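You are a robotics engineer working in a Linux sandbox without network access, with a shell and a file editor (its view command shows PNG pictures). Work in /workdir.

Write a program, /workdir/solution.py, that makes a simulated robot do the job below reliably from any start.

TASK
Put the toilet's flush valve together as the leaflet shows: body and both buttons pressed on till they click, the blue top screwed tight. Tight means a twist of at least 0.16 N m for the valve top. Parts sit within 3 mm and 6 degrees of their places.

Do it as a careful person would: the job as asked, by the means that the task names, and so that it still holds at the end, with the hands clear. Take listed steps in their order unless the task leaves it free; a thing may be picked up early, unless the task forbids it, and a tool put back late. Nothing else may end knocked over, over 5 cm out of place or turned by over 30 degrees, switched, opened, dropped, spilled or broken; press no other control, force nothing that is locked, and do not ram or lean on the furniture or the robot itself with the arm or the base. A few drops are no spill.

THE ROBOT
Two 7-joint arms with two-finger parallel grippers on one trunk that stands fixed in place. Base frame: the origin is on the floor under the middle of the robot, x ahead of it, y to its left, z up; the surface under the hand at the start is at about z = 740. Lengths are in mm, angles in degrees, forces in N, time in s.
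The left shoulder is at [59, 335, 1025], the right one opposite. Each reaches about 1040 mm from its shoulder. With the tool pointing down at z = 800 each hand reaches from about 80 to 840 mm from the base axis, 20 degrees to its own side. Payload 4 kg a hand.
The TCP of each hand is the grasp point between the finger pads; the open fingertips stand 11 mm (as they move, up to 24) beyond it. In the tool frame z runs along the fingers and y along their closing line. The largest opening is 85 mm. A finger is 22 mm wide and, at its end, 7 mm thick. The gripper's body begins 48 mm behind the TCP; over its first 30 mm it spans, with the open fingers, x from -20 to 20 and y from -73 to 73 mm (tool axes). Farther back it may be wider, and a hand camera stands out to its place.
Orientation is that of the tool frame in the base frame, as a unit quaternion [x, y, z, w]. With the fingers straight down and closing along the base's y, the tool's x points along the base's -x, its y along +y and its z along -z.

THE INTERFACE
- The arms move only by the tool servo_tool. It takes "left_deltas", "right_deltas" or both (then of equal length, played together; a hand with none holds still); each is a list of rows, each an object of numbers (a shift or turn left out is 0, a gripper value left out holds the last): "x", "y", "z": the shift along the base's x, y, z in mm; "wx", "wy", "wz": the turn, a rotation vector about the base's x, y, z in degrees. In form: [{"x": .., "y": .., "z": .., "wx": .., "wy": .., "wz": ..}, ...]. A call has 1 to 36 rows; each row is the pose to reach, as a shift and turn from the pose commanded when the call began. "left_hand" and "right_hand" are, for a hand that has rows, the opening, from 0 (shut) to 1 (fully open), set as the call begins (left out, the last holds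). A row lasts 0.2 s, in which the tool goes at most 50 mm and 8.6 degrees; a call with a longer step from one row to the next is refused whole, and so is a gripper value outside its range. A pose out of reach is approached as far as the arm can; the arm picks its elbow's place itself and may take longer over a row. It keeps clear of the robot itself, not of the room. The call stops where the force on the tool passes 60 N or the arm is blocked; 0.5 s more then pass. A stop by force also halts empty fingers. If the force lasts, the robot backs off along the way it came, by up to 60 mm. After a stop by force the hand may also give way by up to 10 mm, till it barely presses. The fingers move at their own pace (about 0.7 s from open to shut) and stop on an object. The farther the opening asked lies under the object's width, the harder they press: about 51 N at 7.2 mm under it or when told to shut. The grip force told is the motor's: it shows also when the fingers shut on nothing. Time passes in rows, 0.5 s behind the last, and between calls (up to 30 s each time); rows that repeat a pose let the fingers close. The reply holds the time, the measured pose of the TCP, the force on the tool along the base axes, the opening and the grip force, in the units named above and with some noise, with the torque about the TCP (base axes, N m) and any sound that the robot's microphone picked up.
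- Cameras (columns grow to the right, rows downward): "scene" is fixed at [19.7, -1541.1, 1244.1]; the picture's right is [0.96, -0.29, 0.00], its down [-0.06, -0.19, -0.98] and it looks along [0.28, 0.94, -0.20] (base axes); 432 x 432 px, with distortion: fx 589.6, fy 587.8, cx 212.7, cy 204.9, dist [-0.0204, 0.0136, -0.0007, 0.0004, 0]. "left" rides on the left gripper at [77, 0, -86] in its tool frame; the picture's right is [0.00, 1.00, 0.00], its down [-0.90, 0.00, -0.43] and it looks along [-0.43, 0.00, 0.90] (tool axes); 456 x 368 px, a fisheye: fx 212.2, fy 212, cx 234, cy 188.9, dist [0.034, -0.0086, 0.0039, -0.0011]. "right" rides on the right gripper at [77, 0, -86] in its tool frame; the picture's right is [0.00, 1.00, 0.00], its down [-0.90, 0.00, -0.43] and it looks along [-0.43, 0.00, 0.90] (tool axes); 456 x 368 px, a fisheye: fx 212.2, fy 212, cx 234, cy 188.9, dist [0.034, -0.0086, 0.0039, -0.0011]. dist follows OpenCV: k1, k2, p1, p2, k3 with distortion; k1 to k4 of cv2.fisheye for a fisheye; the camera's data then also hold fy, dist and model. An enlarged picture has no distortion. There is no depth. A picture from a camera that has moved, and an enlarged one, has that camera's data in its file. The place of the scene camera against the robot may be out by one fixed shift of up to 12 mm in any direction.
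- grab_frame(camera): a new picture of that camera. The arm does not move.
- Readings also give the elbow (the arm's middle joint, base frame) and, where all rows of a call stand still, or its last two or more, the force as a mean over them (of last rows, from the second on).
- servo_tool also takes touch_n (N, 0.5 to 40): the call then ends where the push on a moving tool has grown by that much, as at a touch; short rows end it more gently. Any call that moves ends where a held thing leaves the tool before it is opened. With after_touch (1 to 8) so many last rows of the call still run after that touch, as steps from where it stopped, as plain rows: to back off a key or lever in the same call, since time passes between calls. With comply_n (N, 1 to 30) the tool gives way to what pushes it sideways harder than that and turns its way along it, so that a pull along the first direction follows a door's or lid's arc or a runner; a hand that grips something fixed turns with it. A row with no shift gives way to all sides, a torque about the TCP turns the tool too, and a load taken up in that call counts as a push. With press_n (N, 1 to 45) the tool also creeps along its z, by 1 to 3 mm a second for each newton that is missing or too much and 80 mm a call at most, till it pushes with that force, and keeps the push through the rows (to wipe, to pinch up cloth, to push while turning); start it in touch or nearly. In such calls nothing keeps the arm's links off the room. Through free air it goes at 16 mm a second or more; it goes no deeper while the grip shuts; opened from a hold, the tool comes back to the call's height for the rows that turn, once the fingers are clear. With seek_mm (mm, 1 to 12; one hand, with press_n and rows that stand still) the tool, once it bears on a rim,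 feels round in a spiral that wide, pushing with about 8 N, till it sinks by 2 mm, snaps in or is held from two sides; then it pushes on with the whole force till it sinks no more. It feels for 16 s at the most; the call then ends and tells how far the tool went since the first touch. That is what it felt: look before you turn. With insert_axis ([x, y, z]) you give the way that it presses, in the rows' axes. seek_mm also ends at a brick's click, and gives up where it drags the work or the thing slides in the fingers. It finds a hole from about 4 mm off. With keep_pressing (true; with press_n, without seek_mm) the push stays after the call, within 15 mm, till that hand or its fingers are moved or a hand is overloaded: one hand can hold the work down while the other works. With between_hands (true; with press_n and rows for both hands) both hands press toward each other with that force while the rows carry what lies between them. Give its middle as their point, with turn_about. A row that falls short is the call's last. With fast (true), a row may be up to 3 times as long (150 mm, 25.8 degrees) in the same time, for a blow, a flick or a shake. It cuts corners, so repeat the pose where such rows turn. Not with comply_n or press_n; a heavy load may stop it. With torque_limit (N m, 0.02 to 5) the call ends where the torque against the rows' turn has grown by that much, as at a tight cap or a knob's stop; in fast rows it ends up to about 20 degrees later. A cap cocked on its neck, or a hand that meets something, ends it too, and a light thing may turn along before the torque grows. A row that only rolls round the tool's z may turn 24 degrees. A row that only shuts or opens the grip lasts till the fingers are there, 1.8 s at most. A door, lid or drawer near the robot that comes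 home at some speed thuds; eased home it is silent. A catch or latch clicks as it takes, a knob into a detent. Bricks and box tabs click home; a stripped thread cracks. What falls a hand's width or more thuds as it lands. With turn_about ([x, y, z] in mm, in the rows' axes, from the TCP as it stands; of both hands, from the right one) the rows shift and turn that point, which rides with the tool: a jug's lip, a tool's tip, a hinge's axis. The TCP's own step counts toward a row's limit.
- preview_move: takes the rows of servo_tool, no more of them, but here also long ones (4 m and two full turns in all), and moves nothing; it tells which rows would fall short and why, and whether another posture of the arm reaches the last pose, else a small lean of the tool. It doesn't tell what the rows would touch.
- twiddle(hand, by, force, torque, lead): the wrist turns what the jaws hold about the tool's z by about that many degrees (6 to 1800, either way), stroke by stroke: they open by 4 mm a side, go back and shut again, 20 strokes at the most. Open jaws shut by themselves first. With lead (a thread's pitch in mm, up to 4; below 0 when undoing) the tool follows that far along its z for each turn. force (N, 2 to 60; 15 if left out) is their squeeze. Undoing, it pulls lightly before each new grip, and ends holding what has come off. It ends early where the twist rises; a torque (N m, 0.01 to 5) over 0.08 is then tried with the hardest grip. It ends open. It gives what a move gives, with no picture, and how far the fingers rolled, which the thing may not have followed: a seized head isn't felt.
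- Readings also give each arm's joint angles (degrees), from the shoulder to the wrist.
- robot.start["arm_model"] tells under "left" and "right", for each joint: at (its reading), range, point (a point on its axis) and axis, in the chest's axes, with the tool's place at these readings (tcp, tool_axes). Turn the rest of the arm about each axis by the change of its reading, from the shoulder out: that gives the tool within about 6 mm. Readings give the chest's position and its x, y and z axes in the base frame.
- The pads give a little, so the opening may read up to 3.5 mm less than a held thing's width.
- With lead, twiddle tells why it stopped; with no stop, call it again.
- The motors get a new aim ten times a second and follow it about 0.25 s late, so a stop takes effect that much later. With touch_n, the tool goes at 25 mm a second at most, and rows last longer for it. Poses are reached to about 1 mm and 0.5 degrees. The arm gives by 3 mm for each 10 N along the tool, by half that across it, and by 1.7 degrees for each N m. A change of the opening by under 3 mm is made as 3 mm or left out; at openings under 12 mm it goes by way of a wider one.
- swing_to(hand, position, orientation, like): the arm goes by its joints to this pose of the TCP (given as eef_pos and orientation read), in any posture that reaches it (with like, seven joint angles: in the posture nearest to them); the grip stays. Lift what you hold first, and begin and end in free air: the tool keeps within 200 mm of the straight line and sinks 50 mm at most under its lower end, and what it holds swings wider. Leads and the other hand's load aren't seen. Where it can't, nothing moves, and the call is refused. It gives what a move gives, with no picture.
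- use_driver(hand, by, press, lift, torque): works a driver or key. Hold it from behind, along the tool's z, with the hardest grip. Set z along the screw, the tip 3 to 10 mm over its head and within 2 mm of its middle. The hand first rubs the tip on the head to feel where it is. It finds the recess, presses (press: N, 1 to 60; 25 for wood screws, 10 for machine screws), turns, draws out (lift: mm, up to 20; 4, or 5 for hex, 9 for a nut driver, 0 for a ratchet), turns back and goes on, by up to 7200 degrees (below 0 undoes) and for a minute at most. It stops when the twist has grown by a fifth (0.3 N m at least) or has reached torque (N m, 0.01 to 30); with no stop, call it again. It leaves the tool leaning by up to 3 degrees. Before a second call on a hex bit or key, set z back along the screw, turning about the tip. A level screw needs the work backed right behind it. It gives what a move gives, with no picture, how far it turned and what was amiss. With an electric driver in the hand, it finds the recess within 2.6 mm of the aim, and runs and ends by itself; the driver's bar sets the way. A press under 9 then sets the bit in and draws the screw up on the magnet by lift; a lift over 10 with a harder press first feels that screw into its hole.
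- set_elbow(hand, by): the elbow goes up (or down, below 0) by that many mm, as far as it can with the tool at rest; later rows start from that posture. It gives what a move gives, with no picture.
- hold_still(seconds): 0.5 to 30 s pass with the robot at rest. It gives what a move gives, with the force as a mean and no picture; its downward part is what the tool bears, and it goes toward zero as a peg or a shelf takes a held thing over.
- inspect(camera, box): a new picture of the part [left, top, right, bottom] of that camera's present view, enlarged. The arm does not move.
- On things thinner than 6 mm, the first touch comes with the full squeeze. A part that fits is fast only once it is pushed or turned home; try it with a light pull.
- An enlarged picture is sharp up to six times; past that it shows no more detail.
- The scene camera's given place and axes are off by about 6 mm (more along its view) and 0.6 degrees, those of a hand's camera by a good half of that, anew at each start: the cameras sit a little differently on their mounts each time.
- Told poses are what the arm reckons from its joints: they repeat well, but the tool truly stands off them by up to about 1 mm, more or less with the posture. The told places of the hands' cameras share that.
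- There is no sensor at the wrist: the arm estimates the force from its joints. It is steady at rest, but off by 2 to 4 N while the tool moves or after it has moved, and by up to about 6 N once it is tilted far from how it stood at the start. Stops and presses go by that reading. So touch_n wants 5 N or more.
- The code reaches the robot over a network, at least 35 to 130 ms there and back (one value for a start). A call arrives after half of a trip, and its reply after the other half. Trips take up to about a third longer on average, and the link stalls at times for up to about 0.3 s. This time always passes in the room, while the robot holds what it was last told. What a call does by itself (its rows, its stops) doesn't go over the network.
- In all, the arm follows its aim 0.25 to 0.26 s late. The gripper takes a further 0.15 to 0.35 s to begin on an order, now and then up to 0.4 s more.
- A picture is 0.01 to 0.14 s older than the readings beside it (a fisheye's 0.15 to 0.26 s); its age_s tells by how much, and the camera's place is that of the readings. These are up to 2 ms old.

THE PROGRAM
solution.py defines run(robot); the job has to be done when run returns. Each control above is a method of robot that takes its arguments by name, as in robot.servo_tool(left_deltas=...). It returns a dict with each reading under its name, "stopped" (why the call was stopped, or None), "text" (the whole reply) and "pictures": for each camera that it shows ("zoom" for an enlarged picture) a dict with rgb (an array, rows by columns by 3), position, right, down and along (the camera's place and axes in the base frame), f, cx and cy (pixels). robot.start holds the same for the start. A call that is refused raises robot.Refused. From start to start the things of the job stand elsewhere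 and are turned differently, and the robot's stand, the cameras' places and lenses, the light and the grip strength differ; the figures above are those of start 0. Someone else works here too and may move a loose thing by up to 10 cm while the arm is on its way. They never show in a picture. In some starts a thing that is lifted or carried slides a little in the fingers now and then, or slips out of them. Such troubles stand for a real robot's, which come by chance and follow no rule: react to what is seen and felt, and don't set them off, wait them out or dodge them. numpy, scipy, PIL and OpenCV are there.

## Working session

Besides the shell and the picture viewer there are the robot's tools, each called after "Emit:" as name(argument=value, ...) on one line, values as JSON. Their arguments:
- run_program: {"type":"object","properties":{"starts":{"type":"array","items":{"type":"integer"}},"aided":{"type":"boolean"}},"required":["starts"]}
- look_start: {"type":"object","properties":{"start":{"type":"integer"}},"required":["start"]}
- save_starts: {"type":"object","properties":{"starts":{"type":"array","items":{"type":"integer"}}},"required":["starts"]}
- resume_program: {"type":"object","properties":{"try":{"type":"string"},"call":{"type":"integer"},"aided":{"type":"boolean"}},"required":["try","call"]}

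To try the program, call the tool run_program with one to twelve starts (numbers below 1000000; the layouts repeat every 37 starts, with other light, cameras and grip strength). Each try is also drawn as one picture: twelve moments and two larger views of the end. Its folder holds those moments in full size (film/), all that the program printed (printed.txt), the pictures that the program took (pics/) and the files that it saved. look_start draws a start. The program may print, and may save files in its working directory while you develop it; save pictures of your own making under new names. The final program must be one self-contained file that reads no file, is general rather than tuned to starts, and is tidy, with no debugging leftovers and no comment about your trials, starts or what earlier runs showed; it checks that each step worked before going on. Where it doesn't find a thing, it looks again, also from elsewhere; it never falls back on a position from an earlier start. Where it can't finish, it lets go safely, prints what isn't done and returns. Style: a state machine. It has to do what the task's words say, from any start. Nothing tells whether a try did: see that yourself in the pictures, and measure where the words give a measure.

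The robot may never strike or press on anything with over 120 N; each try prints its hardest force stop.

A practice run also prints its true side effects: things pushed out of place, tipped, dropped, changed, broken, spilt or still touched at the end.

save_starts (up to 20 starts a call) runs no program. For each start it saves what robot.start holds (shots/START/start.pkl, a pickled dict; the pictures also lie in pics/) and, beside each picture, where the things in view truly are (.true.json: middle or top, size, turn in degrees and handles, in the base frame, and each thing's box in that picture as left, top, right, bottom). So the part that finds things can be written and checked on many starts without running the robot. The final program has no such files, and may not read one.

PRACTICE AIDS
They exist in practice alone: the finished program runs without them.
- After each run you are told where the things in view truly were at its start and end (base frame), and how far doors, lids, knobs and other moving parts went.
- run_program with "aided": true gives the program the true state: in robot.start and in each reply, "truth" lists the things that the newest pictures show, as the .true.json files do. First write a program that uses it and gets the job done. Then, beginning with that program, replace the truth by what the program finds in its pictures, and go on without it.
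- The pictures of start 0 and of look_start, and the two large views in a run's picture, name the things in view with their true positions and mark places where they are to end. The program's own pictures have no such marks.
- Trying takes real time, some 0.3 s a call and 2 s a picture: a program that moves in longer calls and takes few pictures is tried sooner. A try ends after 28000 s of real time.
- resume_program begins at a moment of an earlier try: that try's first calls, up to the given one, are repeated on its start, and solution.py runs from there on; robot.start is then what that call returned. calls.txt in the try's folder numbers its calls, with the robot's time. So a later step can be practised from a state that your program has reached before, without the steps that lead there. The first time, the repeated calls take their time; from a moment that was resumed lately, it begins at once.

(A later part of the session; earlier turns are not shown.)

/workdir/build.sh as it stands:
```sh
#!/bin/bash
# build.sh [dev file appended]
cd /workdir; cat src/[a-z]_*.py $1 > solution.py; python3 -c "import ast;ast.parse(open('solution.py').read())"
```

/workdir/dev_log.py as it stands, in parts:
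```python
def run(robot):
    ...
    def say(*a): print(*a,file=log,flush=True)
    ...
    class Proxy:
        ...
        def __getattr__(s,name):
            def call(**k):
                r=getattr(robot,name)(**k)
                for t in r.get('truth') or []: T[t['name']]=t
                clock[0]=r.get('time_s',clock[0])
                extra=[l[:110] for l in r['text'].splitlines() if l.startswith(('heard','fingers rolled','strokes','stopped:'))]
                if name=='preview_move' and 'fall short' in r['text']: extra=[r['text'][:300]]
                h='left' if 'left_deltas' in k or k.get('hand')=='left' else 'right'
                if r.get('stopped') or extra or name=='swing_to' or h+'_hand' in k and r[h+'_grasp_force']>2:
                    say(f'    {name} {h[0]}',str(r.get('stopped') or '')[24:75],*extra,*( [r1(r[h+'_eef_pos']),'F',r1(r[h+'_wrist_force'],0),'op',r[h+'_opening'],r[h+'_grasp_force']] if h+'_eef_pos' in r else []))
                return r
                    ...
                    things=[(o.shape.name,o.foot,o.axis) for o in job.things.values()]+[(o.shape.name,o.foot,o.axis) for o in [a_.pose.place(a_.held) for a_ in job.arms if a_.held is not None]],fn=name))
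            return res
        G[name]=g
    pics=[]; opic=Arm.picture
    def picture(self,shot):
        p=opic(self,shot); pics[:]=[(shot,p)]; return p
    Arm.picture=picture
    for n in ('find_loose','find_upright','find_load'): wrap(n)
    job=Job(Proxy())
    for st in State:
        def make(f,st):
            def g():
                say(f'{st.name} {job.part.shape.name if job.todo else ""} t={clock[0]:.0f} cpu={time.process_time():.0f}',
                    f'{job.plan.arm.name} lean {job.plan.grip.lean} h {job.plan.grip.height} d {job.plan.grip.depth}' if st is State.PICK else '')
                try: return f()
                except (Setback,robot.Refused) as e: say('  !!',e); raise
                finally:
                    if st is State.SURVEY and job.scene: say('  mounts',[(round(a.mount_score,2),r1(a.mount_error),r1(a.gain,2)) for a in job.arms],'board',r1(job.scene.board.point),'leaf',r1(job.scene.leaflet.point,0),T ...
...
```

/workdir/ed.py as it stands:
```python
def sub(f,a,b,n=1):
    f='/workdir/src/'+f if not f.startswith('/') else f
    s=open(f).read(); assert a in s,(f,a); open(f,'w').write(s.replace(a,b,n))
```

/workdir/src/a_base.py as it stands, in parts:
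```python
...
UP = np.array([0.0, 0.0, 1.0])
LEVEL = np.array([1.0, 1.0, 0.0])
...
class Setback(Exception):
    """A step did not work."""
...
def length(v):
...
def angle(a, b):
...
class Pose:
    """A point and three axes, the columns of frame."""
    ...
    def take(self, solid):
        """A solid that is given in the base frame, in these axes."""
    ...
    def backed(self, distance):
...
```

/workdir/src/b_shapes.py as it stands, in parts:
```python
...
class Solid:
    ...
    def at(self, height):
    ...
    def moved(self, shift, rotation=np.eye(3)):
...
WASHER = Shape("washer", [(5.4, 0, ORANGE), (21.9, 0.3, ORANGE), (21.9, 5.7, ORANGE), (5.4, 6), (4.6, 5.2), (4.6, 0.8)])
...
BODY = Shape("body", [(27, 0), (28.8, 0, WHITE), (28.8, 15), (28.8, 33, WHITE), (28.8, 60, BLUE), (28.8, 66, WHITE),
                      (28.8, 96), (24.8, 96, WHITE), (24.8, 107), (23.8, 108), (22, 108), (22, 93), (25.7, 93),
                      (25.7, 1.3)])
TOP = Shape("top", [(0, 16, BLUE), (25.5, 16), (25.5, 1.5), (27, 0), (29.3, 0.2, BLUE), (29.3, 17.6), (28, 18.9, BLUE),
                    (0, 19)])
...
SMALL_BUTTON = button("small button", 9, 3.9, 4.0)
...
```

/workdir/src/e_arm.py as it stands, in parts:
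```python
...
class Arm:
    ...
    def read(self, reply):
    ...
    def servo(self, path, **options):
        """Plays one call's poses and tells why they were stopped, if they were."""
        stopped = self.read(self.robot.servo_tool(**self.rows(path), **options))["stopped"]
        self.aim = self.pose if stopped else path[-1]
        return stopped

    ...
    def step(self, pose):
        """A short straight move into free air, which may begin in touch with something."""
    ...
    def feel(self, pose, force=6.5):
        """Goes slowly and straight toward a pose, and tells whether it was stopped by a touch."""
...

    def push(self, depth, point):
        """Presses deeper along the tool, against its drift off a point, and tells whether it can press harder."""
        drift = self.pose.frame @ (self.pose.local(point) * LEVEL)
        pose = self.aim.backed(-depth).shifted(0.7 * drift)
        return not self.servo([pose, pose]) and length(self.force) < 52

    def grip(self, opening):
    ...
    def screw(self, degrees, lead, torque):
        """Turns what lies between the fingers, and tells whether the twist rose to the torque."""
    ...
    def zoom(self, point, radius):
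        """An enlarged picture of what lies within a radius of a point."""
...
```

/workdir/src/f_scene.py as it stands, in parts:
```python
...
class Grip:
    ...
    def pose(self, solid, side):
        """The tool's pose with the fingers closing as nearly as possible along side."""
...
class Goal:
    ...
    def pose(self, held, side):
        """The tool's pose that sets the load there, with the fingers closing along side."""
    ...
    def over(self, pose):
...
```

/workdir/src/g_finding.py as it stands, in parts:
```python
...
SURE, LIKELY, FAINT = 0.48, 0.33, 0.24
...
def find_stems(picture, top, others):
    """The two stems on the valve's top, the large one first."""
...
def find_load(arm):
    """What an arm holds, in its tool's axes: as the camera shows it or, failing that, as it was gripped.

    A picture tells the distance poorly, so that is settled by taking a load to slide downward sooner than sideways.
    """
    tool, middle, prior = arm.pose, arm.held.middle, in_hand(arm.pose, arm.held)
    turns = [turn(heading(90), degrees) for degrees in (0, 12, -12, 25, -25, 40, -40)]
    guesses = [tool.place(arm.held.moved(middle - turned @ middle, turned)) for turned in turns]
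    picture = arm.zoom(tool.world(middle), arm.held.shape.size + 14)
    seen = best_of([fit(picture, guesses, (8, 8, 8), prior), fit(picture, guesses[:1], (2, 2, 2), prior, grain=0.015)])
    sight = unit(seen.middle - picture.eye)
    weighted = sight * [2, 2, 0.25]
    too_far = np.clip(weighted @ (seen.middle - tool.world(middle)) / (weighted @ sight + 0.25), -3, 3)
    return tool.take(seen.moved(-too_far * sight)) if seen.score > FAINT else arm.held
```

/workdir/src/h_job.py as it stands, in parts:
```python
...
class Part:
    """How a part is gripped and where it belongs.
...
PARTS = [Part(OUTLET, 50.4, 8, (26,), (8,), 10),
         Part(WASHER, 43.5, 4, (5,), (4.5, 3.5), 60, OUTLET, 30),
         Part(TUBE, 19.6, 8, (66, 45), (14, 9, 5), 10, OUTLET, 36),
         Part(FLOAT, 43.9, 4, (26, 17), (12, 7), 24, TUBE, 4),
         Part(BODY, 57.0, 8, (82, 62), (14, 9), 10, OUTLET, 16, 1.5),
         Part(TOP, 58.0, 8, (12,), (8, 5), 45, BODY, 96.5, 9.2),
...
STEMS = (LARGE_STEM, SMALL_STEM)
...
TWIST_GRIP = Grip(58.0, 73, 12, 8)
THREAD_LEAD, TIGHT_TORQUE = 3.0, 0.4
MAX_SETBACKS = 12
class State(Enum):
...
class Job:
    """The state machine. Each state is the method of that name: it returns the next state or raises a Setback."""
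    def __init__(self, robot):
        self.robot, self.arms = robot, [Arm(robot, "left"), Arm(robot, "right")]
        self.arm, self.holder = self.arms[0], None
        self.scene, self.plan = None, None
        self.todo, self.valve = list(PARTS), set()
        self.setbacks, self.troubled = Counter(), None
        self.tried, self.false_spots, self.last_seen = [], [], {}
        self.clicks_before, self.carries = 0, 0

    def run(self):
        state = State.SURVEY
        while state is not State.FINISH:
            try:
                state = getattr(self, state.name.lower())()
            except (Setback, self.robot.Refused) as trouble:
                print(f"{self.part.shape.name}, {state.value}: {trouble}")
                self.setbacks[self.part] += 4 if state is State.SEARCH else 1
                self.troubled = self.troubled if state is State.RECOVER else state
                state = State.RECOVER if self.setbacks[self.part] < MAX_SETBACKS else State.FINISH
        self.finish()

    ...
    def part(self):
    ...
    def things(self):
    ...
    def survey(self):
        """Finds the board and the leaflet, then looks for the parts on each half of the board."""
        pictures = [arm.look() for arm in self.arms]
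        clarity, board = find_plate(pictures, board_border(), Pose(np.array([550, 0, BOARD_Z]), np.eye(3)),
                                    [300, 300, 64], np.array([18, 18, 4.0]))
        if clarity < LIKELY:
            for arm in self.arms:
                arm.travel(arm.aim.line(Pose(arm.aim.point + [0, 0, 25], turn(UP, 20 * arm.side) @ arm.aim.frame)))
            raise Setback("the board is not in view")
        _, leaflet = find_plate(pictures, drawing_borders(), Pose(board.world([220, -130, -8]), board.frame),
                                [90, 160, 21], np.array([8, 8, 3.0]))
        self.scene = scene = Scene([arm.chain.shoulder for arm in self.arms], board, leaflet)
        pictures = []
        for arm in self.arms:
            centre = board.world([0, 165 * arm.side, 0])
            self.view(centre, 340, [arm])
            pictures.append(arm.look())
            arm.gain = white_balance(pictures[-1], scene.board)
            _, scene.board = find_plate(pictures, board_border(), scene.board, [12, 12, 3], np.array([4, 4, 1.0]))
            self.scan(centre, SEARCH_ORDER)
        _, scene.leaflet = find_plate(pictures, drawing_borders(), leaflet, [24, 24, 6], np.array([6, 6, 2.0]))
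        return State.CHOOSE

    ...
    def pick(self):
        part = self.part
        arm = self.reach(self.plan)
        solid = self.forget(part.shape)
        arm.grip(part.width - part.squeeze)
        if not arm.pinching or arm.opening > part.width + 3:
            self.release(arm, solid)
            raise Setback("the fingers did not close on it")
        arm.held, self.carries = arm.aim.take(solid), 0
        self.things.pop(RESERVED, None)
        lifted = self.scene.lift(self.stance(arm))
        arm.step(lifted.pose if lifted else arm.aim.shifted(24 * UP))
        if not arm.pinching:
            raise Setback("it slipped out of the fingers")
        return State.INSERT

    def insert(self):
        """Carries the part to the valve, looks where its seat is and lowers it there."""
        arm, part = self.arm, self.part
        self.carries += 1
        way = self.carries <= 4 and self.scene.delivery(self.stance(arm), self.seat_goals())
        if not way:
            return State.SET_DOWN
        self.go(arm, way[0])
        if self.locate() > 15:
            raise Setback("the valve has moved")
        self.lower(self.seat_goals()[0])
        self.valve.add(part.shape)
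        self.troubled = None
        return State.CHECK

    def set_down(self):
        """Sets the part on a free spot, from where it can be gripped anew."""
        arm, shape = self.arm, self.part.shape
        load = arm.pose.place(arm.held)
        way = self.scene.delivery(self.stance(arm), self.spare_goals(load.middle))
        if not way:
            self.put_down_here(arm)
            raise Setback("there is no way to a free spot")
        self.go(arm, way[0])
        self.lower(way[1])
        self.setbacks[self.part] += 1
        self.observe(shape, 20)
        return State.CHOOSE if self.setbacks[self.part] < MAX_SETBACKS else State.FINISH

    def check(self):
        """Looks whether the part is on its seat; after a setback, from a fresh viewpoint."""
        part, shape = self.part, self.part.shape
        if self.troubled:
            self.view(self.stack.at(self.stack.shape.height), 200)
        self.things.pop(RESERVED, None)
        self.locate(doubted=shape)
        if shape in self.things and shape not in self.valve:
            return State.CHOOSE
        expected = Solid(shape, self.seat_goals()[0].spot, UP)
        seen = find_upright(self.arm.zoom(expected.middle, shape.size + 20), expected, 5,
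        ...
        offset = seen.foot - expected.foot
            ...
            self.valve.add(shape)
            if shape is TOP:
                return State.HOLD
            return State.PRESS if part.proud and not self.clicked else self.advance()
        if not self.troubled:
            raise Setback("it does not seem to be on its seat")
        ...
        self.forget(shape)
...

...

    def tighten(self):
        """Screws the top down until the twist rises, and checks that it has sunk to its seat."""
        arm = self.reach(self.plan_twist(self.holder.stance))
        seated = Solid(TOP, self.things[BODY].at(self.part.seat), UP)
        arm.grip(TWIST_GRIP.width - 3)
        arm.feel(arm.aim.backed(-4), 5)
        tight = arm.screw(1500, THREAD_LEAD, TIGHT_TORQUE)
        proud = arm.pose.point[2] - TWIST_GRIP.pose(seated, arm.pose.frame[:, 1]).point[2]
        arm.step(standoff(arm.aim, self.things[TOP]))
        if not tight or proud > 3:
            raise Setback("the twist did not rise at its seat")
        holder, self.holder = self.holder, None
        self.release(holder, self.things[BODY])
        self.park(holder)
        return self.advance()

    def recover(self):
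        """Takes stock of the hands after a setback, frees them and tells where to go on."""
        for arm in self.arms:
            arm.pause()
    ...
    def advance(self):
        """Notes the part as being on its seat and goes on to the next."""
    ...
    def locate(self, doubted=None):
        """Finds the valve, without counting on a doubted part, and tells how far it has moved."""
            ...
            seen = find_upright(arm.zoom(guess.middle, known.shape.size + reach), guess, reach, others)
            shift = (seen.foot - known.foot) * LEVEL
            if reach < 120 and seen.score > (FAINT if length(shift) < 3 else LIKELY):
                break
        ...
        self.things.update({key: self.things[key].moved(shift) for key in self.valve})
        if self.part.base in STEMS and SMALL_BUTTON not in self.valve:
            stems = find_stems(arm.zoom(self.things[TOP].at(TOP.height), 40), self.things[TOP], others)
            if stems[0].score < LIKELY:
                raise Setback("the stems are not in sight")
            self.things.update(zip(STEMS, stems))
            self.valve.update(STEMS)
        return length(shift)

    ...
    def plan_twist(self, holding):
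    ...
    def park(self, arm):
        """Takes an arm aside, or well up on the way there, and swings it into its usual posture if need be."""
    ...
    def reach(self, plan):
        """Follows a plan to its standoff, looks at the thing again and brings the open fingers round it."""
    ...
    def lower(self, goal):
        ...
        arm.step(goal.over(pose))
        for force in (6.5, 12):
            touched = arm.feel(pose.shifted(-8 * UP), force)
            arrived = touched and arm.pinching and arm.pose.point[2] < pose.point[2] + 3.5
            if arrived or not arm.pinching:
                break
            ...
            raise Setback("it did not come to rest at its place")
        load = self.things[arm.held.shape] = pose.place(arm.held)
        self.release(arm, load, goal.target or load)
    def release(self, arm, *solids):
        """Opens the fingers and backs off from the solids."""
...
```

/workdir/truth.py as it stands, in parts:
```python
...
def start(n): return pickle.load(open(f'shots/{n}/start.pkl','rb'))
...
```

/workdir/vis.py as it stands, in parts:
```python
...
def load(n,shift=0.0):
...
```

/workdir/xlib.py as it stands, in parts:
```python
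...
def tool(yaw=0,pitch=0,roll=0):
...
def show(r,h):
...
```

```bash
cd /workdir && python3 - <<'E'
from ed import sub
sub('h_job.py','''        if self.part.base in STEMS and SMALL_BUTTON not in self.valve:
            stems = find_stems(arm.zoom(self.things[TOP].at(TOP.height), 40), self.things[TOP], others)
            if stems[0].score < LIKELY:
                raise Setback("the stems are not in sight")
            self.things.update(zip(STEMS, stems))
            self.valve.update(STEMS)
''','''        if self.part.base in STEMS and self.part.shape not in self.valve:
            stems = find_stems(arm.zoom(self.things[TOP].at(TOP.height), 40), self.things[TOP], others)
            if stems[0].score > LIKELY:
                self.things.update(zip(STEMS, stems))
                self.valve.update(STEMS)
            elif self.part.base not in self.valve:
                raise Setback("the stems are not in sight")
''')
E
./build.sh dev_log.py
```

```text
(no output)
```

Emit:
run_program(starts=[0], aided=true)

```text
start 0: the program ran to its end; ended at 510 s after 337 calls; force stops 0; side effects: none; picture: runs/017_start0/film.png
truly, at the start (base frame, mm): valve outlet middle [441.0, 35.0, 784.0], turned -133.0 degrees; outlet washer middle [373.0, 171.0, 759.0], turned -87.0 degrees; lift tube middle [554.0, 60.0, 790.0], turned -158.0 degrees; ring float middle [398.0, 268.0, 765.0], turned -87.0 degrees; valve body middle [491.0, 191.0, 777.0], turned -53.0 degrees; valve top middle [326.0, 56.0, 762.0], turned -106.0 degrees; large flush button middle [497.0, -178.0, 756.0], turned -57.0 degrees; small flush button middle [584.0, -150.0, 756.0], turned 166.0 degrees; flush valve board middle [450.0, 55.0, 752.0], turned -87.0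 degrees; flush valve leaflet middle [774.0, -104.0, 873.0], turned -86.0 degrees
truly, at the end (base frame, mm): valve outlet middle [443.0, 36.0, 784.0], turned -132.0 degrees; outlet washer middle [443.0, 36.0, 781.0], turned -77.0 degrees; lift tube middle [443.0, 36.0, 826.0], turned -157.0 degrees; ring float middle [443.0, 37.0, 805.0], turned -84.0 degrees; valve body middle [443.0, 36.0, 818.0], turned 111.0 degrees; valve top middle [443.0, 36.0, 875.0], turned -106.0 degrees; large flush button middle [446.0, 48.0, 888.0], turned -57.0 degrees; small flush button middle [438.0, 21.0, 888.0], turned 165.0 degrees
truly, parts that move: brown carton right top flap turns from 90 (shut) to 0 (open) degrees: -0 at the start, -0 to -0 on the way, -0 at the end; brown carton back wall turns from 90 (shut) to 0 (open) degrees: 178 at the start, 178 to 178 on the way, 178 at the end; brown carton back top flap turns from 90 (shut) to 0 (open) degrees: 0 at the start, 0 to 0 on the way, 0 at the end
washer, inserting: it did not come to rest at its place
washer, inserting: it has shifted in the fingers
washer, inserting: it did not come to rest at its place
top, tightening: the twist did not rise at its seat
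The valve is assembled.
```

```bash
cd /workdir && sed -n '20,$p' runs/017_start0/log.txt | sed 's/the force on the tool changed by as much as//; s/servo_tool//' | cut -c1-170
```

```text
CHOOSE outlet t=31 cpu=17 
CHOOSE washer t=31 cpu=17 
PICK washer t=31 cpu=17 right lean 0 h 5 d 4.5
  #17 loose washer 0.92 [373.0,171.0,759.0] err [0.0,0.4,-0.4] tilt 0.4/0
     r  [372.8,171.4,778.6] F [-1.0,1.0,2.0] op 42.8 13.6
INSERT washer t=45 cpu=17 
  #18 upright valve 0.64 [441.0,36.0,784.0] err [-0.2,0.7,-0.5]
  #19 load washer 0.65 [441.0,35.0,836.0] err [-0.2,-0.9,-1.1] tilt 1.4/1
     r  hand):  [440.7,36.4,837.1] F [0.0,1.0,-1.0] op 43.2 15.9
     r hand):   [441.3,36.0,835.5] F [0.0,-0.0,2.0] op 43.6 17.3
  !! it did not come to rest at its place
RECOVER washer t=55 cpu=18 
INSERT washer t=57 cpu=18 
  #20 upright valve 0.66 [441.0,34.0,784.0] err [0.6,0.3,-0.3]
  #21 load washer 0.65 [440.0,34.0,839.0] err [0.1,0.1,-1.5] tilt 38.6/39
  !! it has shifted in the fingers
RECOVER washer t=60 cpu=19 
INSERT washer t=63 cpu=19 
SET_DOWN washer t=63 cpu=19 
  #22 load washer 0.79 [400.0,-107.0,787.0] err [0.1,0.1,-1.3] tilt 30.7/30
     r  hand):  [399.7,-110.0,778.0] F [0.0,-0.0,-0.0] op 43.2 19.3
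  #23 loose washer 0.72 [400.0,-109.0,751.0] err [0.0,0.6,-0.3] tilt 0.4/0
CHOOSE washer t=74 cpu=20 
PICK washer t=74 cpu=20 right lean 0 h 5 d 3.5
  #24 loose washer 0.87 [400.0,-110.0,751.0] err [0.4,0.0,-0.2] tilt 0.4/0
     r  [400.6,-109.3,771.8] F [-0.0,1.0,0.0] op 42.4 13.7
INSERT washer t=84 cpu=21 
  #25 upright valve 0.68 [440.0,34.0,784.0] err [0.2,-0.3,-0.5]
  #26 load washer 0.64 [440.0,33.0,836.0] err [-0.6,0.0,-0.6] tilt 1.0/0
     r hand):   [441.3,34.8,841.5] F [-0.0,0.0,0.0] op 42.4 13.0
  !! it did not come to rest at its place
RECOVER washer t=96 cpu=21 
INSERT washer t=98 cpu=21 
  #27 upright valve 0.65 [440.0,34.0,783.0] err [-0.2,0.2,-0.9]
  #28 load washer 0.67 [440.0,33.0,838.0] err [0.2,-0.7,-1.8] tilt 1.7/0
     r hand):   [440.4,34.6,840.3] F [-0.0,2.0,0.0] op 42.0 12.7
     r  hand):  [440.3,35.1,800.4] F [-1.0,0.0,1.0] op 42.0 12.4
CHECK washer t=112 cpu=22 
  #29 upright valve 0.70 [440.0,36.0,784.0] err [0.1,0.7,-0.2]
  #30 upright washer 0.85 [440.0,35.0,781.0] err [0.2,0.1,-0.3] tilt 0.9/0
CHOOSE tube t=112 cpu=22 
PICK tube t=112 cpu=23 right lean 0 h 66 d 14
  #31 loose tube 0.61 [554.0,58.0,787.0] err [-0.4,-1.6,-3.3] tilt 0.8/0
     r  [554.0,59.0,820.7] F [0.0,1.0,0.0] op 19.9 50.7
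INSERT tube t=126 cpu=24 
  #32 upright valve 0.58 [440.0,36.0,783.0] err [0.0,0.7,-0.5]
  #33 load tube 0.55 [440.0,36.0,877.0] err [0.3,-1.4,-2.6] tilt 1.0/1
     r  hand):  [440.4,35.9,856.7] F [-1.0,0.0,1.0] op 19.9 51.0
CHECK tube t=139 cpu=24 
  #34 upright valve 0.69 [441.0,37.0,784.0] err [-0.5,-0.1,0.0]
  #35 upright tube 0.76 [440.0,36.0,824.0] err [-0.6,-0.5,-1.6] tilt 0.2/0
CHOOSE float t=139 cpu=25 
PICK float t=139 cpu=25 left lean 0 h 26 d 12
  #36 loose float 0.90 [398.0,268.0,765.0] err [0.3,0.2,-0.4] tilt 0.5/0
     l  [397.7,267.8,783.8] F [-1.0,-4.0,-1.0] op 43.9 19.6
INSERT float t=155 cpu=26 
  #37 upright valve 0.71 [441.0,37.0,808.0] err [0.6,0.7,0.1]
  #38 load float 0.64 [442.0,37.0,899.0] err [-0.0,0.1,-0.1] tilt 1.2/1
     l hand):   [442.2,36.6,823.8] F [-2.0,-3.0,1.0] op 43.9 18.9
CHECK float t=171 cpu=27 
  #39 upright valve 0.68 [442.0,37.0,808.0] err [0.7,0.4,-0.2]
  #40 upright float 0.85 [443.0,37.0,805.0] err [0.7,0.3,-0.2] tilt 0.5/0
CHOOSE body t=171 cpu=27 
PICK body t=171 cpu=28 left lean 60 h 82 d 14
  #41 loose body 0.69 [483.0,186.0,777.0] err [-0.5,1.6,-0.3] tilt 90.1/90
     l  [501.7,161.1,781.2] F [-1.0,-2.0,1.0] op 57.6 50.1
INSERT body t=186 cpu=28 
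  #42 upright valve 0.62 [442.0,37.0,807.0] err [1.2,0.5,-0.6]
  #43 load body 0.52 [442.0,37.0,937.0] err [0.2,-0.9,0.0] tilt 0.7/1
     l and):  w [442.3,42.1,849.4] F [0.0,-4.0,1.0] op 57.6 49.9
CHECK body t=206 cpu=29 
  #44 upright valve 0.62 [442.0,37.0,808.0] err [0.4,-0.8,0.5]
  #45 upright body 0.71 [443.0,37.0,820.0] err [0.9,-1.0,0.8] tilt 0.4/0
PRESS body t=206 cpu=29 
  #46 upright valve 0.51 [443.0,38.0,811.0] err [1.2,-0.2,0.5]
     l and):  w [444.3,37.1,895.8] F [-0.0,-1.0,1.0] op 42.4 0.3
     l  heard: snap [443.9,37.4,894.4] F [-3.0,-1.0,32.0] op 40.8 7.5
     l and): the held thing left the tool; the commanded p [444.1,37.9,930.5] F [1.0,-2.0,-2.0] op 42.0 0.1
  #47 upright valve 0.60 [443.0,39.0,811.0] err [1.2,1.0,0.0]
CHOOSE top t=229 cpu=30 
PICK top t=229 cpu=30 left lean 0 h 12 d 8
  #48 loose top 0.72 [326.0,56.0,758.0] err [0.4,0.3,0.7] tilt 0.2/0
     l  [326.5,56.4,772.2] F [2.0,-3.0,1.0] op 58.3 49.4
INSERT top t=241 cpu=31 
  #49 upright valve 0.58 [443.0,39.0,811.0] err [0.8,1.2,0.8]
  #50 load top 0.56 [444.0,39.0,894.0] err [-0.1,0.6,0.2] tilt 0.7/0
     l and):  w [443.1,39.0,893.9] F [-2.0,-1.0,1.0] op 58.3 49.8
CHECK top t=250 cpu=32 
  #51 upright valve 0.68 [443.0,39.0,810.0] err [1.4,1.1,0.0]
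  #52 upright top 0.71 [443.0,39.0,879.0] err [0.8,0.6,-0.3] tilt 0.5/0
HOLD top t=250 cpu=32 
  #53 upright valve 0.67 [442.0,37.0,818.0] err [0.4,-1.1,-0.2]
     l  [445.0,44.7,818.9] F [-1.0,-2.0,-1.0] op 56.9 40.0
TIGHTEN top t=266 cpu=33 
  #54 upright valve 0.55 [443.0,38.0,818.0] err [-0.3,-0.5,-0.6]
     r  [442.8,37.0,893.3] F [2.0,1.0,0.0] op 58.3 19.3
     r hand):   [443.0,37.0,893.3] F [1.0,1.0,0.0] op 58.3 19.8
    twiddle r  fingers rolled: 960.0 strokes: 6 [443.7,38.4,888.0] F [1.0,1.0,0.0] op 72.0 0.0
  !! the twist did not rise at its seat
RECOVER top t=345 cpu=33 
CHECK top t=349 cpu=33 
  #55 upright valve 0.71 [444.0,38.0,810.0] err [0.3,-0.5,-0.2]
  #56 upright top 0.69 [443.0,38.0,871.0] err [-0.2,-0.4,-0.0] tilt 0.9/0
HOLD top t=362 cpu=34 
  #57 upright valve 0.58 [443.0,37.0,815.0] err [0.5,-1.0,-0.2]
     r  [447.6,29.9,818.6] F [-1.0,-3.0,1.0] op 56.9 49.5
TIGHTEN top t=375 cpu=34 
  #58 upright valve 0.59 [443.0,39.0,814.0] err [0.5,1.0,-1.0]
     l  [443.0,39.7,886.7] F [-3.0,-1.0,0.0] op 58.3 19.4
     l and):  w [443.1,39.6,886.6] F [-2.0,-1.0,-0.0] op 58.3 19.3
    twiddle l ose to the torque asked for fingers rolled: 113.0 strokes: 3 stopped: the twist at the wrist rose to the torque asked for [443.9,38.0,886.0] F [2.0,-1.0,-1.
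CHOOSE small button t=411 cpu=35 
CHECK small button t=411 cpu=35 
  #59 upright valve 0.66 [445.0,38.0,814.0] err [1.2,-0.5,-0.0]
  #60 upright large stem 0.61 [448.0,49.0,885.0] 
  #61 upright small stem 0.34 [441.0,23.0,885.0] 
CHOOSE small button t=411 cpu=35 
PICK small button t=411 cpu=36 right lean 0 h 11 d 4
    swing_to l  [472.3,463.3,1069.2] F [-0.0,-2.0,-1.0] op 72.5 0.0
  #62 loose small button 0.81 [584.0,-150.0,756.0] err [-0.0,-0.5,0.1] tilt 0.4/0
     r  [584.4,-149.8,779.1] F [-0.0,1.0,1.0] op 17.6 39.6
INSERT small button t=430 cpu=37 
  #63 upright valve 0.68 [443.0,38.0,814.0] err [-0.9,-0.1,-0.1]
  #64 upright large stem 0.74 [447.0,50.0,885.0] 
  #65 upright small stem 0.72 [439.0,22.0,883.0] 
  #66 load small button 0.61 [439.0,22.0,913.0] err [0.1,0.6,-0.3] tilt 0.1/0
     r  hand):  [439.7,22.4,911.6] F [-1.0,1.0,2.0] op 17.6 39.8
CHECK small button t=442 cpu=38 
  #67 upright valve 0.69 [444.0,38.0,814.0] err [-0.5,0.0,-0.2]
  #68 upright small button 0.69 [439.0,22.0,889.0] err [0.2,-0.1,-0.3] tilt 0.4/0
PRESS small button t=442 cpu=38 
     r  [439.4,22.4,949.1] F [0.0,1.0,0.0] op 0.0 40.7
  #69 upright valve 0.70 [443.0,38.0,814.0] err [-0.8,-0.0,0.5]
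     r hand):   [439.6,22.2,922.0] F [-0.0,2.0,1.0] op 0.0 40.5
     r  heard: snap [439.0,22.0,920.3] F [-2.0,0.0,28.0] op 0.0 41.3
  #70 upright valve 0.67 [443.0,38.0,813.0] err [-0.8,0.7,-0.6]
CHOOSE large button t=460 cpu=39 
PICK large button t=460 cpu=39 right lean 0 h 11 d 4
  #71 loose large button 0.86 [498.0,-178.0,756.0] err [0.6,-0.4,-0.1] tilt 0.3/0
     r  [497.8,-178.3,778.2] F [-1.0,2.0,-0.0] op 25.9 50.4
INSERT large button t=472 cpu=40 
  #72 upright valve 0.75 [444.0,37.0,813.0] err [-0.4,0.2,-0.3]
  #73 upright large stem 0.84 [447.0,49.0,885.0] 
  #74 upright small stem 0.00 [440.0,22.0,885.0] 
  #75 load large button 0.78 [447.0,49.0,919.0] err [0.2,0.5,-0.4] tilt 0.5/0
     r  hand):  [447.4,49.5,911.1] F [-0.0,2.0,0.0] op 25.9 49.9
CHECK large button t=485 cpu=41 
  #76 upright valve 0.72 [443.0,38.0,813.0] err [-0.7,0.9,-0.3]
  #77 upright large button 0.83 [447.0,49.0,889.0] err [0.4,0.3,-0.1] tilt 0.4/0
PRESS large button t=485 cpu=42 
     r  [446.9,49.7,950.0] F [0.0,2.0,1.0] op 0.0 40.9
  #78 upright valve 0.71 [443.0,38.0,814.0] err [-0.6,0.5,-0.0]
     r hand):   [447.6,48.8,921.8] F [-1.0,0.0,1.0] op 0.0 40.8
     r  heard: snap [447.7,49.2,920.3] F [-3.0,-1.0,31.0] op 0.0 41.0
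  #79 upright valve 0.72 [443.0,36.0,814.0] err [-0.4,-0.1,-0.2]
FINISH  t=506 cpu=42 
end t 509.6
```

```bash
cd /workdir && python3 - <<'E'
from ed import sub
sub('g_finding.py','''    """What an arm holds, in its tool's axes: as the camera shows it or, failing that, as it was gripped.
''','''    """What an arm holds, in its tool's axes: as it was gripped, unless the camera clearly shows that it has shifted.
''')
sub('g_finding.py','''    return tool.take(seen.moved(-too_far * sight)) if seen.score > FAINT else arm.held
''','''    seen = tool.take(seen.moved(-too_far * sight))
    shift = tool.frame @ (seen.foot - arm.held.foot)
    shifted = length(shift * [1, 1, 0.6]) > 1.8 or angle(seen.axis, arm.held.axis) > 4
    return seen if shifted and seen.score > FAINT else arm.held
''')
sub('h_job.py','''        arm.held, self.carries = arm.aim.take(solid), 0
''','''        held = arm.pose.take(solid)
        arm.held, self.carries = held.moved(held.middle * [0, -1, 0]), 0
''')
sub('h_job.py',"            shift = (seen.foot - known.foot) * LEVEL\n","            shift = (seen.at(known.shape.height) - known.at(known.shape.height)) * LEVEL\n")
sub('h_job.py','''            touched = arm.feel(pose.shifted(-8 * UP), force)
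            arrived = touched and arm.pinching and arm.pose.point[2] < pose.point[2] + 3.5
''','''            arm.feel(pose.shifted(-6 * UP), force)
            arrived = arm.pinching and arm.pose.point[2] < pose.point[2] + 3.5
''')
sub('h_job.py',"Part(WASHER, 43.5, 4,","Part(WASHER, 43.5, 5,")
sub('h_job.py',"THREAD_LEAD, TIGHT_TORQUE = 3.0, 0.4","THREAD_LEAD, TIGHT_TORQUE = 3.0, 0.35")
sub('h_job.py',"        self.clicks_before, self.carries = 0, 0","        self.clicks_before, self.carries, self.tight = 0, 0, False")
sub('h_job.py','''            if shape is TOP:
                return State.HOLD
            return State.PRESS if part.proud and not self.clicked else self.advance()
''','''            if shape is TOP:
                return self.advance() if self.tight and offset[2] < 2.5 - part.proud else State.HOLD
            return State.PRESS if part.proud and not self.clicked else self.advance()
''')
sub('h_job.py','''        self.locate()
        return self.advance()''','''        self.troubled = None
        return State.CHECK''')
s=open('src/h_job.py').read(); i=s.index('    def tighten(self):'); j=s.index('    def recover(self):')
s=s[:i]+'''    def tighten(self):
        """Screws the top down until the twist rises; if that has come before its seat, the top is undone first."""
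        arm = self.reach(self.plan_twist(self.holder.stance))
        if self.tight:
            self.setbacks[self.part] += 3
            arm.screw(-360, -THREAD_LEAD, 2 * TIGHT_TORQUE)
        arm.grip(TWIST_GRIP.width - 3)
        arm.feel(arm.aim.backed(-4), 5)
        self.tight = any(arm.screw(1500, THREAD_LEAD, TIGHT_TORQUE) for _ in range(3))
        self.release(arm, self.things[TOP])
        if not self.tight:
            raise Setback("the twist did not rise")
        holder, self.holder = self.holder, None
        self.release(holder, self.things[BODY])
        self.park(holder)
        self.troubled = None
        return State.CHECK

'''+s[j:]
open('src/h_job.py','w').write(s)
sub('h_job.py','''        while state is not State.FINISH:
''','''        while state is not State.FINISH and self.setbacks[self.part] < MAX_SETBACKS:
''')
sub('h_job.py',"                state = State.RECOVER if self.setbacks[self.part] < MAX_SETBACKS else State.FINISH","                state = State.RECOVER")
sub('h_job.py',"        return State.CHOOSE if self.setbacks[self.part] < MAX_SETBACKS else State.FINISH","        return State.CHOOSE")
sub('/workdir/dev_log.py',"str(r.get('stopped') or '')[24:75]","str(r.get('stopped') or '').split('): ')[-1].replace('the force on the tool changed by as much as','touch')[:30]")
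E
grep -n "RELEASE" src/*.py | cut -c1-150; ./build.sh dev_log.py
```

```text
src/f_scene.py:7:RELEASE = 12.0
src/f_scene.py:224:                       for more in (0, RELEASE)], axis=0)
src/h_job.py:514:        arm.grip(max(arm.opening, self.part.width if solids else 0) + RELEASE)
```

Emit:
run_program(starts=[1,2], aided=true)

```text
start 1: the program ran to its end; ended at 442 s after 280 calls; force stops 0; side effects: none; picture: runs/018_start1/film.png
truly, at the start (base frame, mm): valve outlet middle [534.0, -158.0, 784.0], turned 43.0 degrees; outlet washer middle [494.0, 24.0, 759.0], turned -92.0 degrees; lift tube middle [427.0, -105.0, 790.0], turned -77.0 degrees; ring float middle [527.0, 118.0, 765.0], turned -92.0 degrees; valve body middle [691.0, -7.0, 777.0], turned 95.0 degrees; valve top middle [564.0, -365.0, 762.0], turned -134.0 degrees; large flush button middle [696.0, -213.0, 756.0], turned 113.0 degrees; small flush button middle [552.0, 30.0, 756.0], turned 76.0 degrees; flush valve board middle [560.0, -98.0, 752.0], turned -92.0 degrees; flush valve leaflet middle [879.0, -251.0, 873.0], turned -82.0 degrees
truly, at the end (base frame, mm): valve outlet middle [535.0, -160.0, 784.0], turned 45.0 degrees; outlet washer middle [536.0, -160.0, 781.0], turned -85.0 degrees; lift tube middle [535.0, -160.0, 826.0], turned -88.0 degrees; ring float middle [535.0, -160.0, 805.0], turned -96.0 degrees; valve body middle [535.0, -160.0, 818.0], turned -143.0 degrees; valve top middle [535.0, -160.0, 875.0], turned -139.0 degrees; large flush button middle [544.0, -152.0, 888.0], turned 120.0 degrees; small flush button middle [523.0, -170.0, 888.0], turned 128.0 degrees
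washer, setting down: there is no way to a free spot
The valve is assembled.

start 2: the program ran to its end; ended at 447 s after 277 calls; force stops 0; side effects: none; picture: runs/018_start2/film.png
truly, at the start (base frame, mm): valve outlet middle [554.0, -70.0, 784.0], turned -82.0 degrees; outlet washer middle [486.0, 35.0, 759.0], turned -93.0 degrees; lift tube middle [608.0, -184.0, 790.0], turned 125.0 degrees; ring float middle [521.0, 128.0, 765.0], turned -93.0 degrees; valve body middle [524.0, -286.0, 777.0], turned -39.0 degrees; valve top middle [428.0, -77.0, 762.0], turned 8.0 degrees; large flush button middle [432.0, 14.0, 756.0], turned 135.0 degrees; small flush button middle [645.0, -38.0, 756.0], turned -136.0 degrees; flush valve board middle [549.0, -89.0, 752.0], turned -93.0 degrees
truly, at the end (base frame, mm): valve outlet middle [556.0, -70.0, 784.0], turned -81.0 degrees; outlet washer middle [556.0, -70.0, 781.0], turned -93.0 degrees; lift tube middle [556.0, -70.0, 826.0], turned 120.0 degrees; ring float middle [557.0, -70.0, 805.0], turned -93.0 degrees; valve body middle [556.0, -70.0, 818.0], turned -84.0 degrees; valve top middle [556.0, -70.0, 875.0], turned 6.0 degrees; large flush button middle [544.0, -71.0, 888.0], turned 130.0 degrees; small flush button middle [572.0, -68.0, 888.0], turned -135.0 degrees
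small button, inserting: it did not come to rest at its place
large button, inserting: it did not come to rest at its place
The valve is assembled.
```

```bash
cd /workdir && cat > lg.py <<'E'
"""lg.py run [before] [after]: log lines round the setbacks"""
import sys,glob
b,a=(int(x) for x in (sys.argv[2:]+['5','2'])[:2]) if len(sys.argv)>3 else (5,2)
for f in sorted(glob.glob(f'runs/{sys.argv[1]}*/log.txt')):
    L=[l.rstrip().replace('    servo_tool','  ').replace('upright ','')[:150] for l in open(f)]
    hit=[i for i,l in enumerate(L) if '!!' in l or 'Traceback' in l or 'thud' in l or 'crack' in l or l.startswith('SEARCH') or 'limit' in l]
    print('==',f.split('/')[1],L[-1],[l for l in L if 'cpu' in l][-1].split()[-1]); last=-1
    for i,l in enumerate(L):
        if any(-a<=h-i<=b for h in hit):
            if i>last+1 and last>0: print('   ...')
            print(l); last=i
E
python3 lg.py 018 7 4
```

```text
== 018_start1 end t 441.6 cpu=59
CHOOSE washer t=38 cpu=30
PICK washer t=38 cpu=30 right lean 0 h 5 d 4.5
  #17 loose washer 0.84 [494.0,23.0,758.0] err [0.1,-0.6,-0.9] tilt 0.5/0
   r  [493.8,23.3,777.6] F [-2.0,1.0,1.0] op 42.3 16.1
INSERT washer t=57 cpu=31
SET_DOWN washer t=57 cpu=31
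   r touch was asked; the commanded [494.2,23.1,777.5] F [-1.0,-1.0,1.0] op 42.3 16.3
  !! there is no way to a free spot
RECOVER washer t=62 cpu=31
CHOOSE washer t=65 cpu=31
SEARCH washer t=65 cpu=31
  #18 loose washer 0.68 [493.0,23.0,758.0] err [0.1,-0.7,-0.8] tilt 0.6/0
CHOOSE washer t=66 cpu=32
PICK washer t=66 cpu=33 right lean 0 h 5 d 4.5
  #19 loose washer 0.87 [494.0,23.0,758.0] err [0.6,-1.1,-0.7] tilt 0.5/0
== 018_start2 end t 447.2 cpu=58
INSERT small button t=351 cpu=48
  #48 valve 0.75 [557.0,-69.0,814.0] err [0.6,0.8,-0.2]
  #49 large stem 0.85 [544.0,-71.0,884.0]
  #50 small stem 0.66 [571.0,-68.0,882.0]
  #51 load small button 0.81 [572.0,-67.0,911.0] err [0.2,-0.4,-0.6] tilt 0.1/0
   r touch was asked; the commanded [572.3,-67.4,915.8] F [-2.0,-4.0,2.0] op 17.7 28.3
   r touch was asked; the commanded [572.5,-67.2,915.6] F [-1.0,-2.0,2.0] op 17.7 28.6
  !! it did not come to rest at its place
RECOVER small button t=362 cpu=49
INSERT small button t=364 cpu=49
  #52 valve 0.74 [557.0,-69.0,813.0] err [0.7,0.6,-0.4]
  #53 large stem 0.87 [544.0,-71.0,884.0]
   ...
INSERT large button t=405 cpu=54
  #62 valve 0.67 [556.0,-69.0,814.0] err [0.6,0.9,0.0]
  #63 large stem 0.68 [544.0,-71.0,883.0]
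  #64 small stem 0.00 [572.0,-66.0,885.0]
  #65 load large button 0.83 [545.0,-71.0,917.0] err [-0.4,0.1,-0.7] tilt 0.1/0
   r touch was asked; the commanded [544.6,-70.8,914.1] F [-2.0,-2.0,3.0] op 25.5 40.4
   r touch was asked; the commanded [544.7,-70.7,913.7] F [-1.0,-1.0,2.0] op 25.5 40.1
  !! it did not come to rest at its place
RECOVER large button t=416 cpu=56
INSERT large button t=418 cpu=56
  #66 valve 0.66 [556.0,-69.0,814.0] err [0.3,1.1,-0.1]
  #67 large stem 0.66 [544.0,-71.0,883.0]
```

```bash
cd /workdir && grep -n "touch_n" runs/018_start2/calls.txt | awk -F: '{print $2 $3}' | cut -c1-60 | tail -22 | head -12; sed -n 1,3p runs/018_start2/calls.txt | cut -c1-200; grep -n "t=35[0-9]\|35[0-9]\.[0-9] s\| 36[0-2]\.[0-9]" runs/018_start2/calls.txt | cut -c1-100 | head -20
```

```text
1 0.1 s grab_frame
2 0.1 s grab_frame
3 5.3 s preview_move
181:181 351.1 s servo_tool
182:182 351.2 s preview_move
183:183 354.1 s servo_tool
184:184 354.2 s inspect
185:185 354.6 s inspect
186:186 356.2 s servo_tool
187:187 356.2 s inspect
188:188 357.7 s servo_tool
189:189 359.9 s servo_tool
190:190 361.3 s servo_tool
191:191 362.3 s servo_tool
```

```bash
cd /workdir && cat > solution.py <<'E'
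def run(robot):
    print(robot.start['right_eef_pos'])
    r=robot.servo_tool(right_deltas=[{}]*2,press_n=8,seek_mm=2,insert_axis=[0,0,-1])
    print(r['stopped'],'|',[l for l in r['text'].splitlines() if not l.startswith(('left','chest','right_joint','right_elbow'))])
    r=robot.hold_still(seconds=.5); print(r['right_eef_pos'],r['right_wrist_force'])
    r=robot.servo_tool(right_deltas=[{'z':5}]*2); print(r['right_eef_pos'],r['right_wrist_force'])
E
```

```text
(no output)
```

Emit:
resume_program(try="018_start2", call=189, aided=true)

```text
start 2: the program ran to its end; ended at 366 s after 3 calls; force stops 0; side effects: fv half is still touched; picture: runs/019_start2/film.png
truly, at the start (base frame, mm): valve outlet middle [554.0, -70.0, 784.0], turned -82.0 degrees; outlet washer middle [486.0, 35.0, 759.0], turned -93.0 degrees; lift tube middle [608.0, -184.0, 790.0], turned 125.0 degrees; ring float middle [521.0, 128.0, 765.0], turned -93.0 degrees; valve body middle [524.0, -286.0, 777.0], turned -39.0 degrees; valve top middle [428.0, -77.0, 762.0], turned 8.0 degrees; large flush button middle [432.0, 14.0, 756.0], turned 135.0 degrees; small flush button middle [645.0, -38.0, 756.0], turned -136.0 degrees; flush valve board middle [549.0, -89.0, 752.0], turned -93.0 degrees
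truly, at the end (base frame, mm): valve outlet middle [557.0, -71.0, 784.0], turned -82.0 degrees; outlet washer middle [557.0, -71.0, 781.0], turned -93.0 degrees; lift tube middle [557.0, -72.0, 826.0], turned 120.0 degrees; ring float middle [558.0, -72.0, 805.0], turned -93.0 degrees; valve body middle [557.0, -71.0, 818.0], turned -84.0 degrees; valve top middle [557.0, -71.0, 875.0], turned 6.0 degrees; large flush button middle [432.0, 14.0, 757.0], turned 135.0 degrees; small flush button middle [573.0, -70.0, 894.0], turned -134.0 degrees; flush valve board middle [549.0, -88.0, 752.0], turned -93.0 degrees; flush valve leaflet middle [866.0, -182.0, 873.0], turned -100.0 degrees
[572.5, -67.3, 915.8]
stopped in row 2 (right hand): it sank and bears again, or is held from two sides; the commanded pose is now the measured one | ['time_s: 363.9', 'right_eef_pos: [573.1, -69.4, 909.1]', 'right_orientation: [0.966, 0.258, 0.001, 0.0]', 'right_wrist_force: [-3.3, -1.8, 3.3]', 'right_mean force: [-2.69, -3.63, 8.69]', 'right_ft_torque: [0.46, -0.18, -0.15]', 'right_opening: 17.7', 'right_grasp_force: 28.5', "right joints allow a turn about the tool's z of: [210.0, -210.0]", 'the right tool went since the first touch: [0.2, -2.4, -6.9]', 'stopped in row 2 (right hand): it sank and bears again, or is held from two sides; the commanded pose is now the measured one']
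[573.1, -69.4, 909.2] [-3.3, -1.8, 3.4]
[573.7, -69.4, 913.7] [-0.8, -1.9, 1.0]
```

```bash
cd /workdir && python3 - <<'E'
from ed import sub
sub('e_arm.py','''    def push(self''','''    def seek(self):
        """Feels round for the way down from a rim on which the load bears."""
        self.servo([self.aim] * 2, press_n=8, seek_mm=2.5, insert_axis=[0, 0, -1])
        self.aim = self.pose

    def push(self''')
s=open('src/h_job.py').read(); i=s.index('        for force in (6.5, 12):'); j=s.index('        load = self.things[arm.held.shape]')
s=s[:i]+'''        arm.feel(pose.shifted(-6 * UP))
        if goal.target and arm.pinching and arm.pose.point[2] > pose.point[2] + 3.5:
            arm.seek()
            arm.feel(Pose(arm.aim.point * LEVEL + (pose.point[2] - 6) * UP, pose.frame))
        if not arm.pinching or arm.pose.point[2] > pose.point[2] + 3.5:
            arm.step(arm.aim.shifted((goal.over(pose).point - arm.aim.point) * UP))
            raise Setback("it did not come to rest at its place")
        pose = pose.shifted((arm.pose.point - pose.point) * LEVEL)
'''+s[j:]
open('src/h_job.py','w').write(s)
sub('/workdir/dev_log.py',"                try: return f()\n                except (Setback,robot.Refused) as e: say('  !!',e); raise",
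"""                try:
                    res=f()
                    if res is State.SET_DOWN: snap()
                    return res
                except (Setback,robot.Refused) as e: say('  !!',e,'snap',snap()); raise""")
sub('/workdir/dev_log.py',"    job=Job(Proxy())\n","""    job=Job(Proxy()); snaps=[]
    def snap():
        class P(pickle.Pickler):
            def persistent_id(s,o):
                if isinstance(o,Proxy): return 'robot'
                if isinstance(o,(Shape,type)) and not (isinstance(o,type) and o.__module__!=Job.__module__):
                    for k,v in G.items():
                        if v is o: return k
                if isinstance(o,Part): return f'PARTS[{PARTS.index(o)}]'
                if isinstance(o,State): return f'State.{o.name}'
            def reducer_override(s,o):
                return (blank,(type(o),),dict(o.__dict__)) if type(o).__module__==Job.__module__ and not isinstance(o,type) and hasattr(o,'__dict__') and not callable(o) else NotImplemented
        import copyreg; blank=copyreg.__newobj__
        try: P(open(f'snap{len(snaps)}.pkl','wb')).dump({k:v for k,v in job.__dict__.items() if not callable(v)})
        except Exception as e: say('nosnap',e)
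        snaps.append(0); return len(snaps)-1
""")
E
cat >> show.py <<'E'
def job_at(run,n):
    class U(pickle.Unpickler):
        def persistent_load(s,k): return None if k=='robot' else eval(k,vars(sys.modules['vis']))
    j=Job.__new__(Job); j.__dict__.update(U(open(sorted(glob.glob(f'runs/{run}*/snap{n}.pkl'))[-1],'rb')).load()); return j
E
./build.sh dev_log.py
```

```text
(no output)
```

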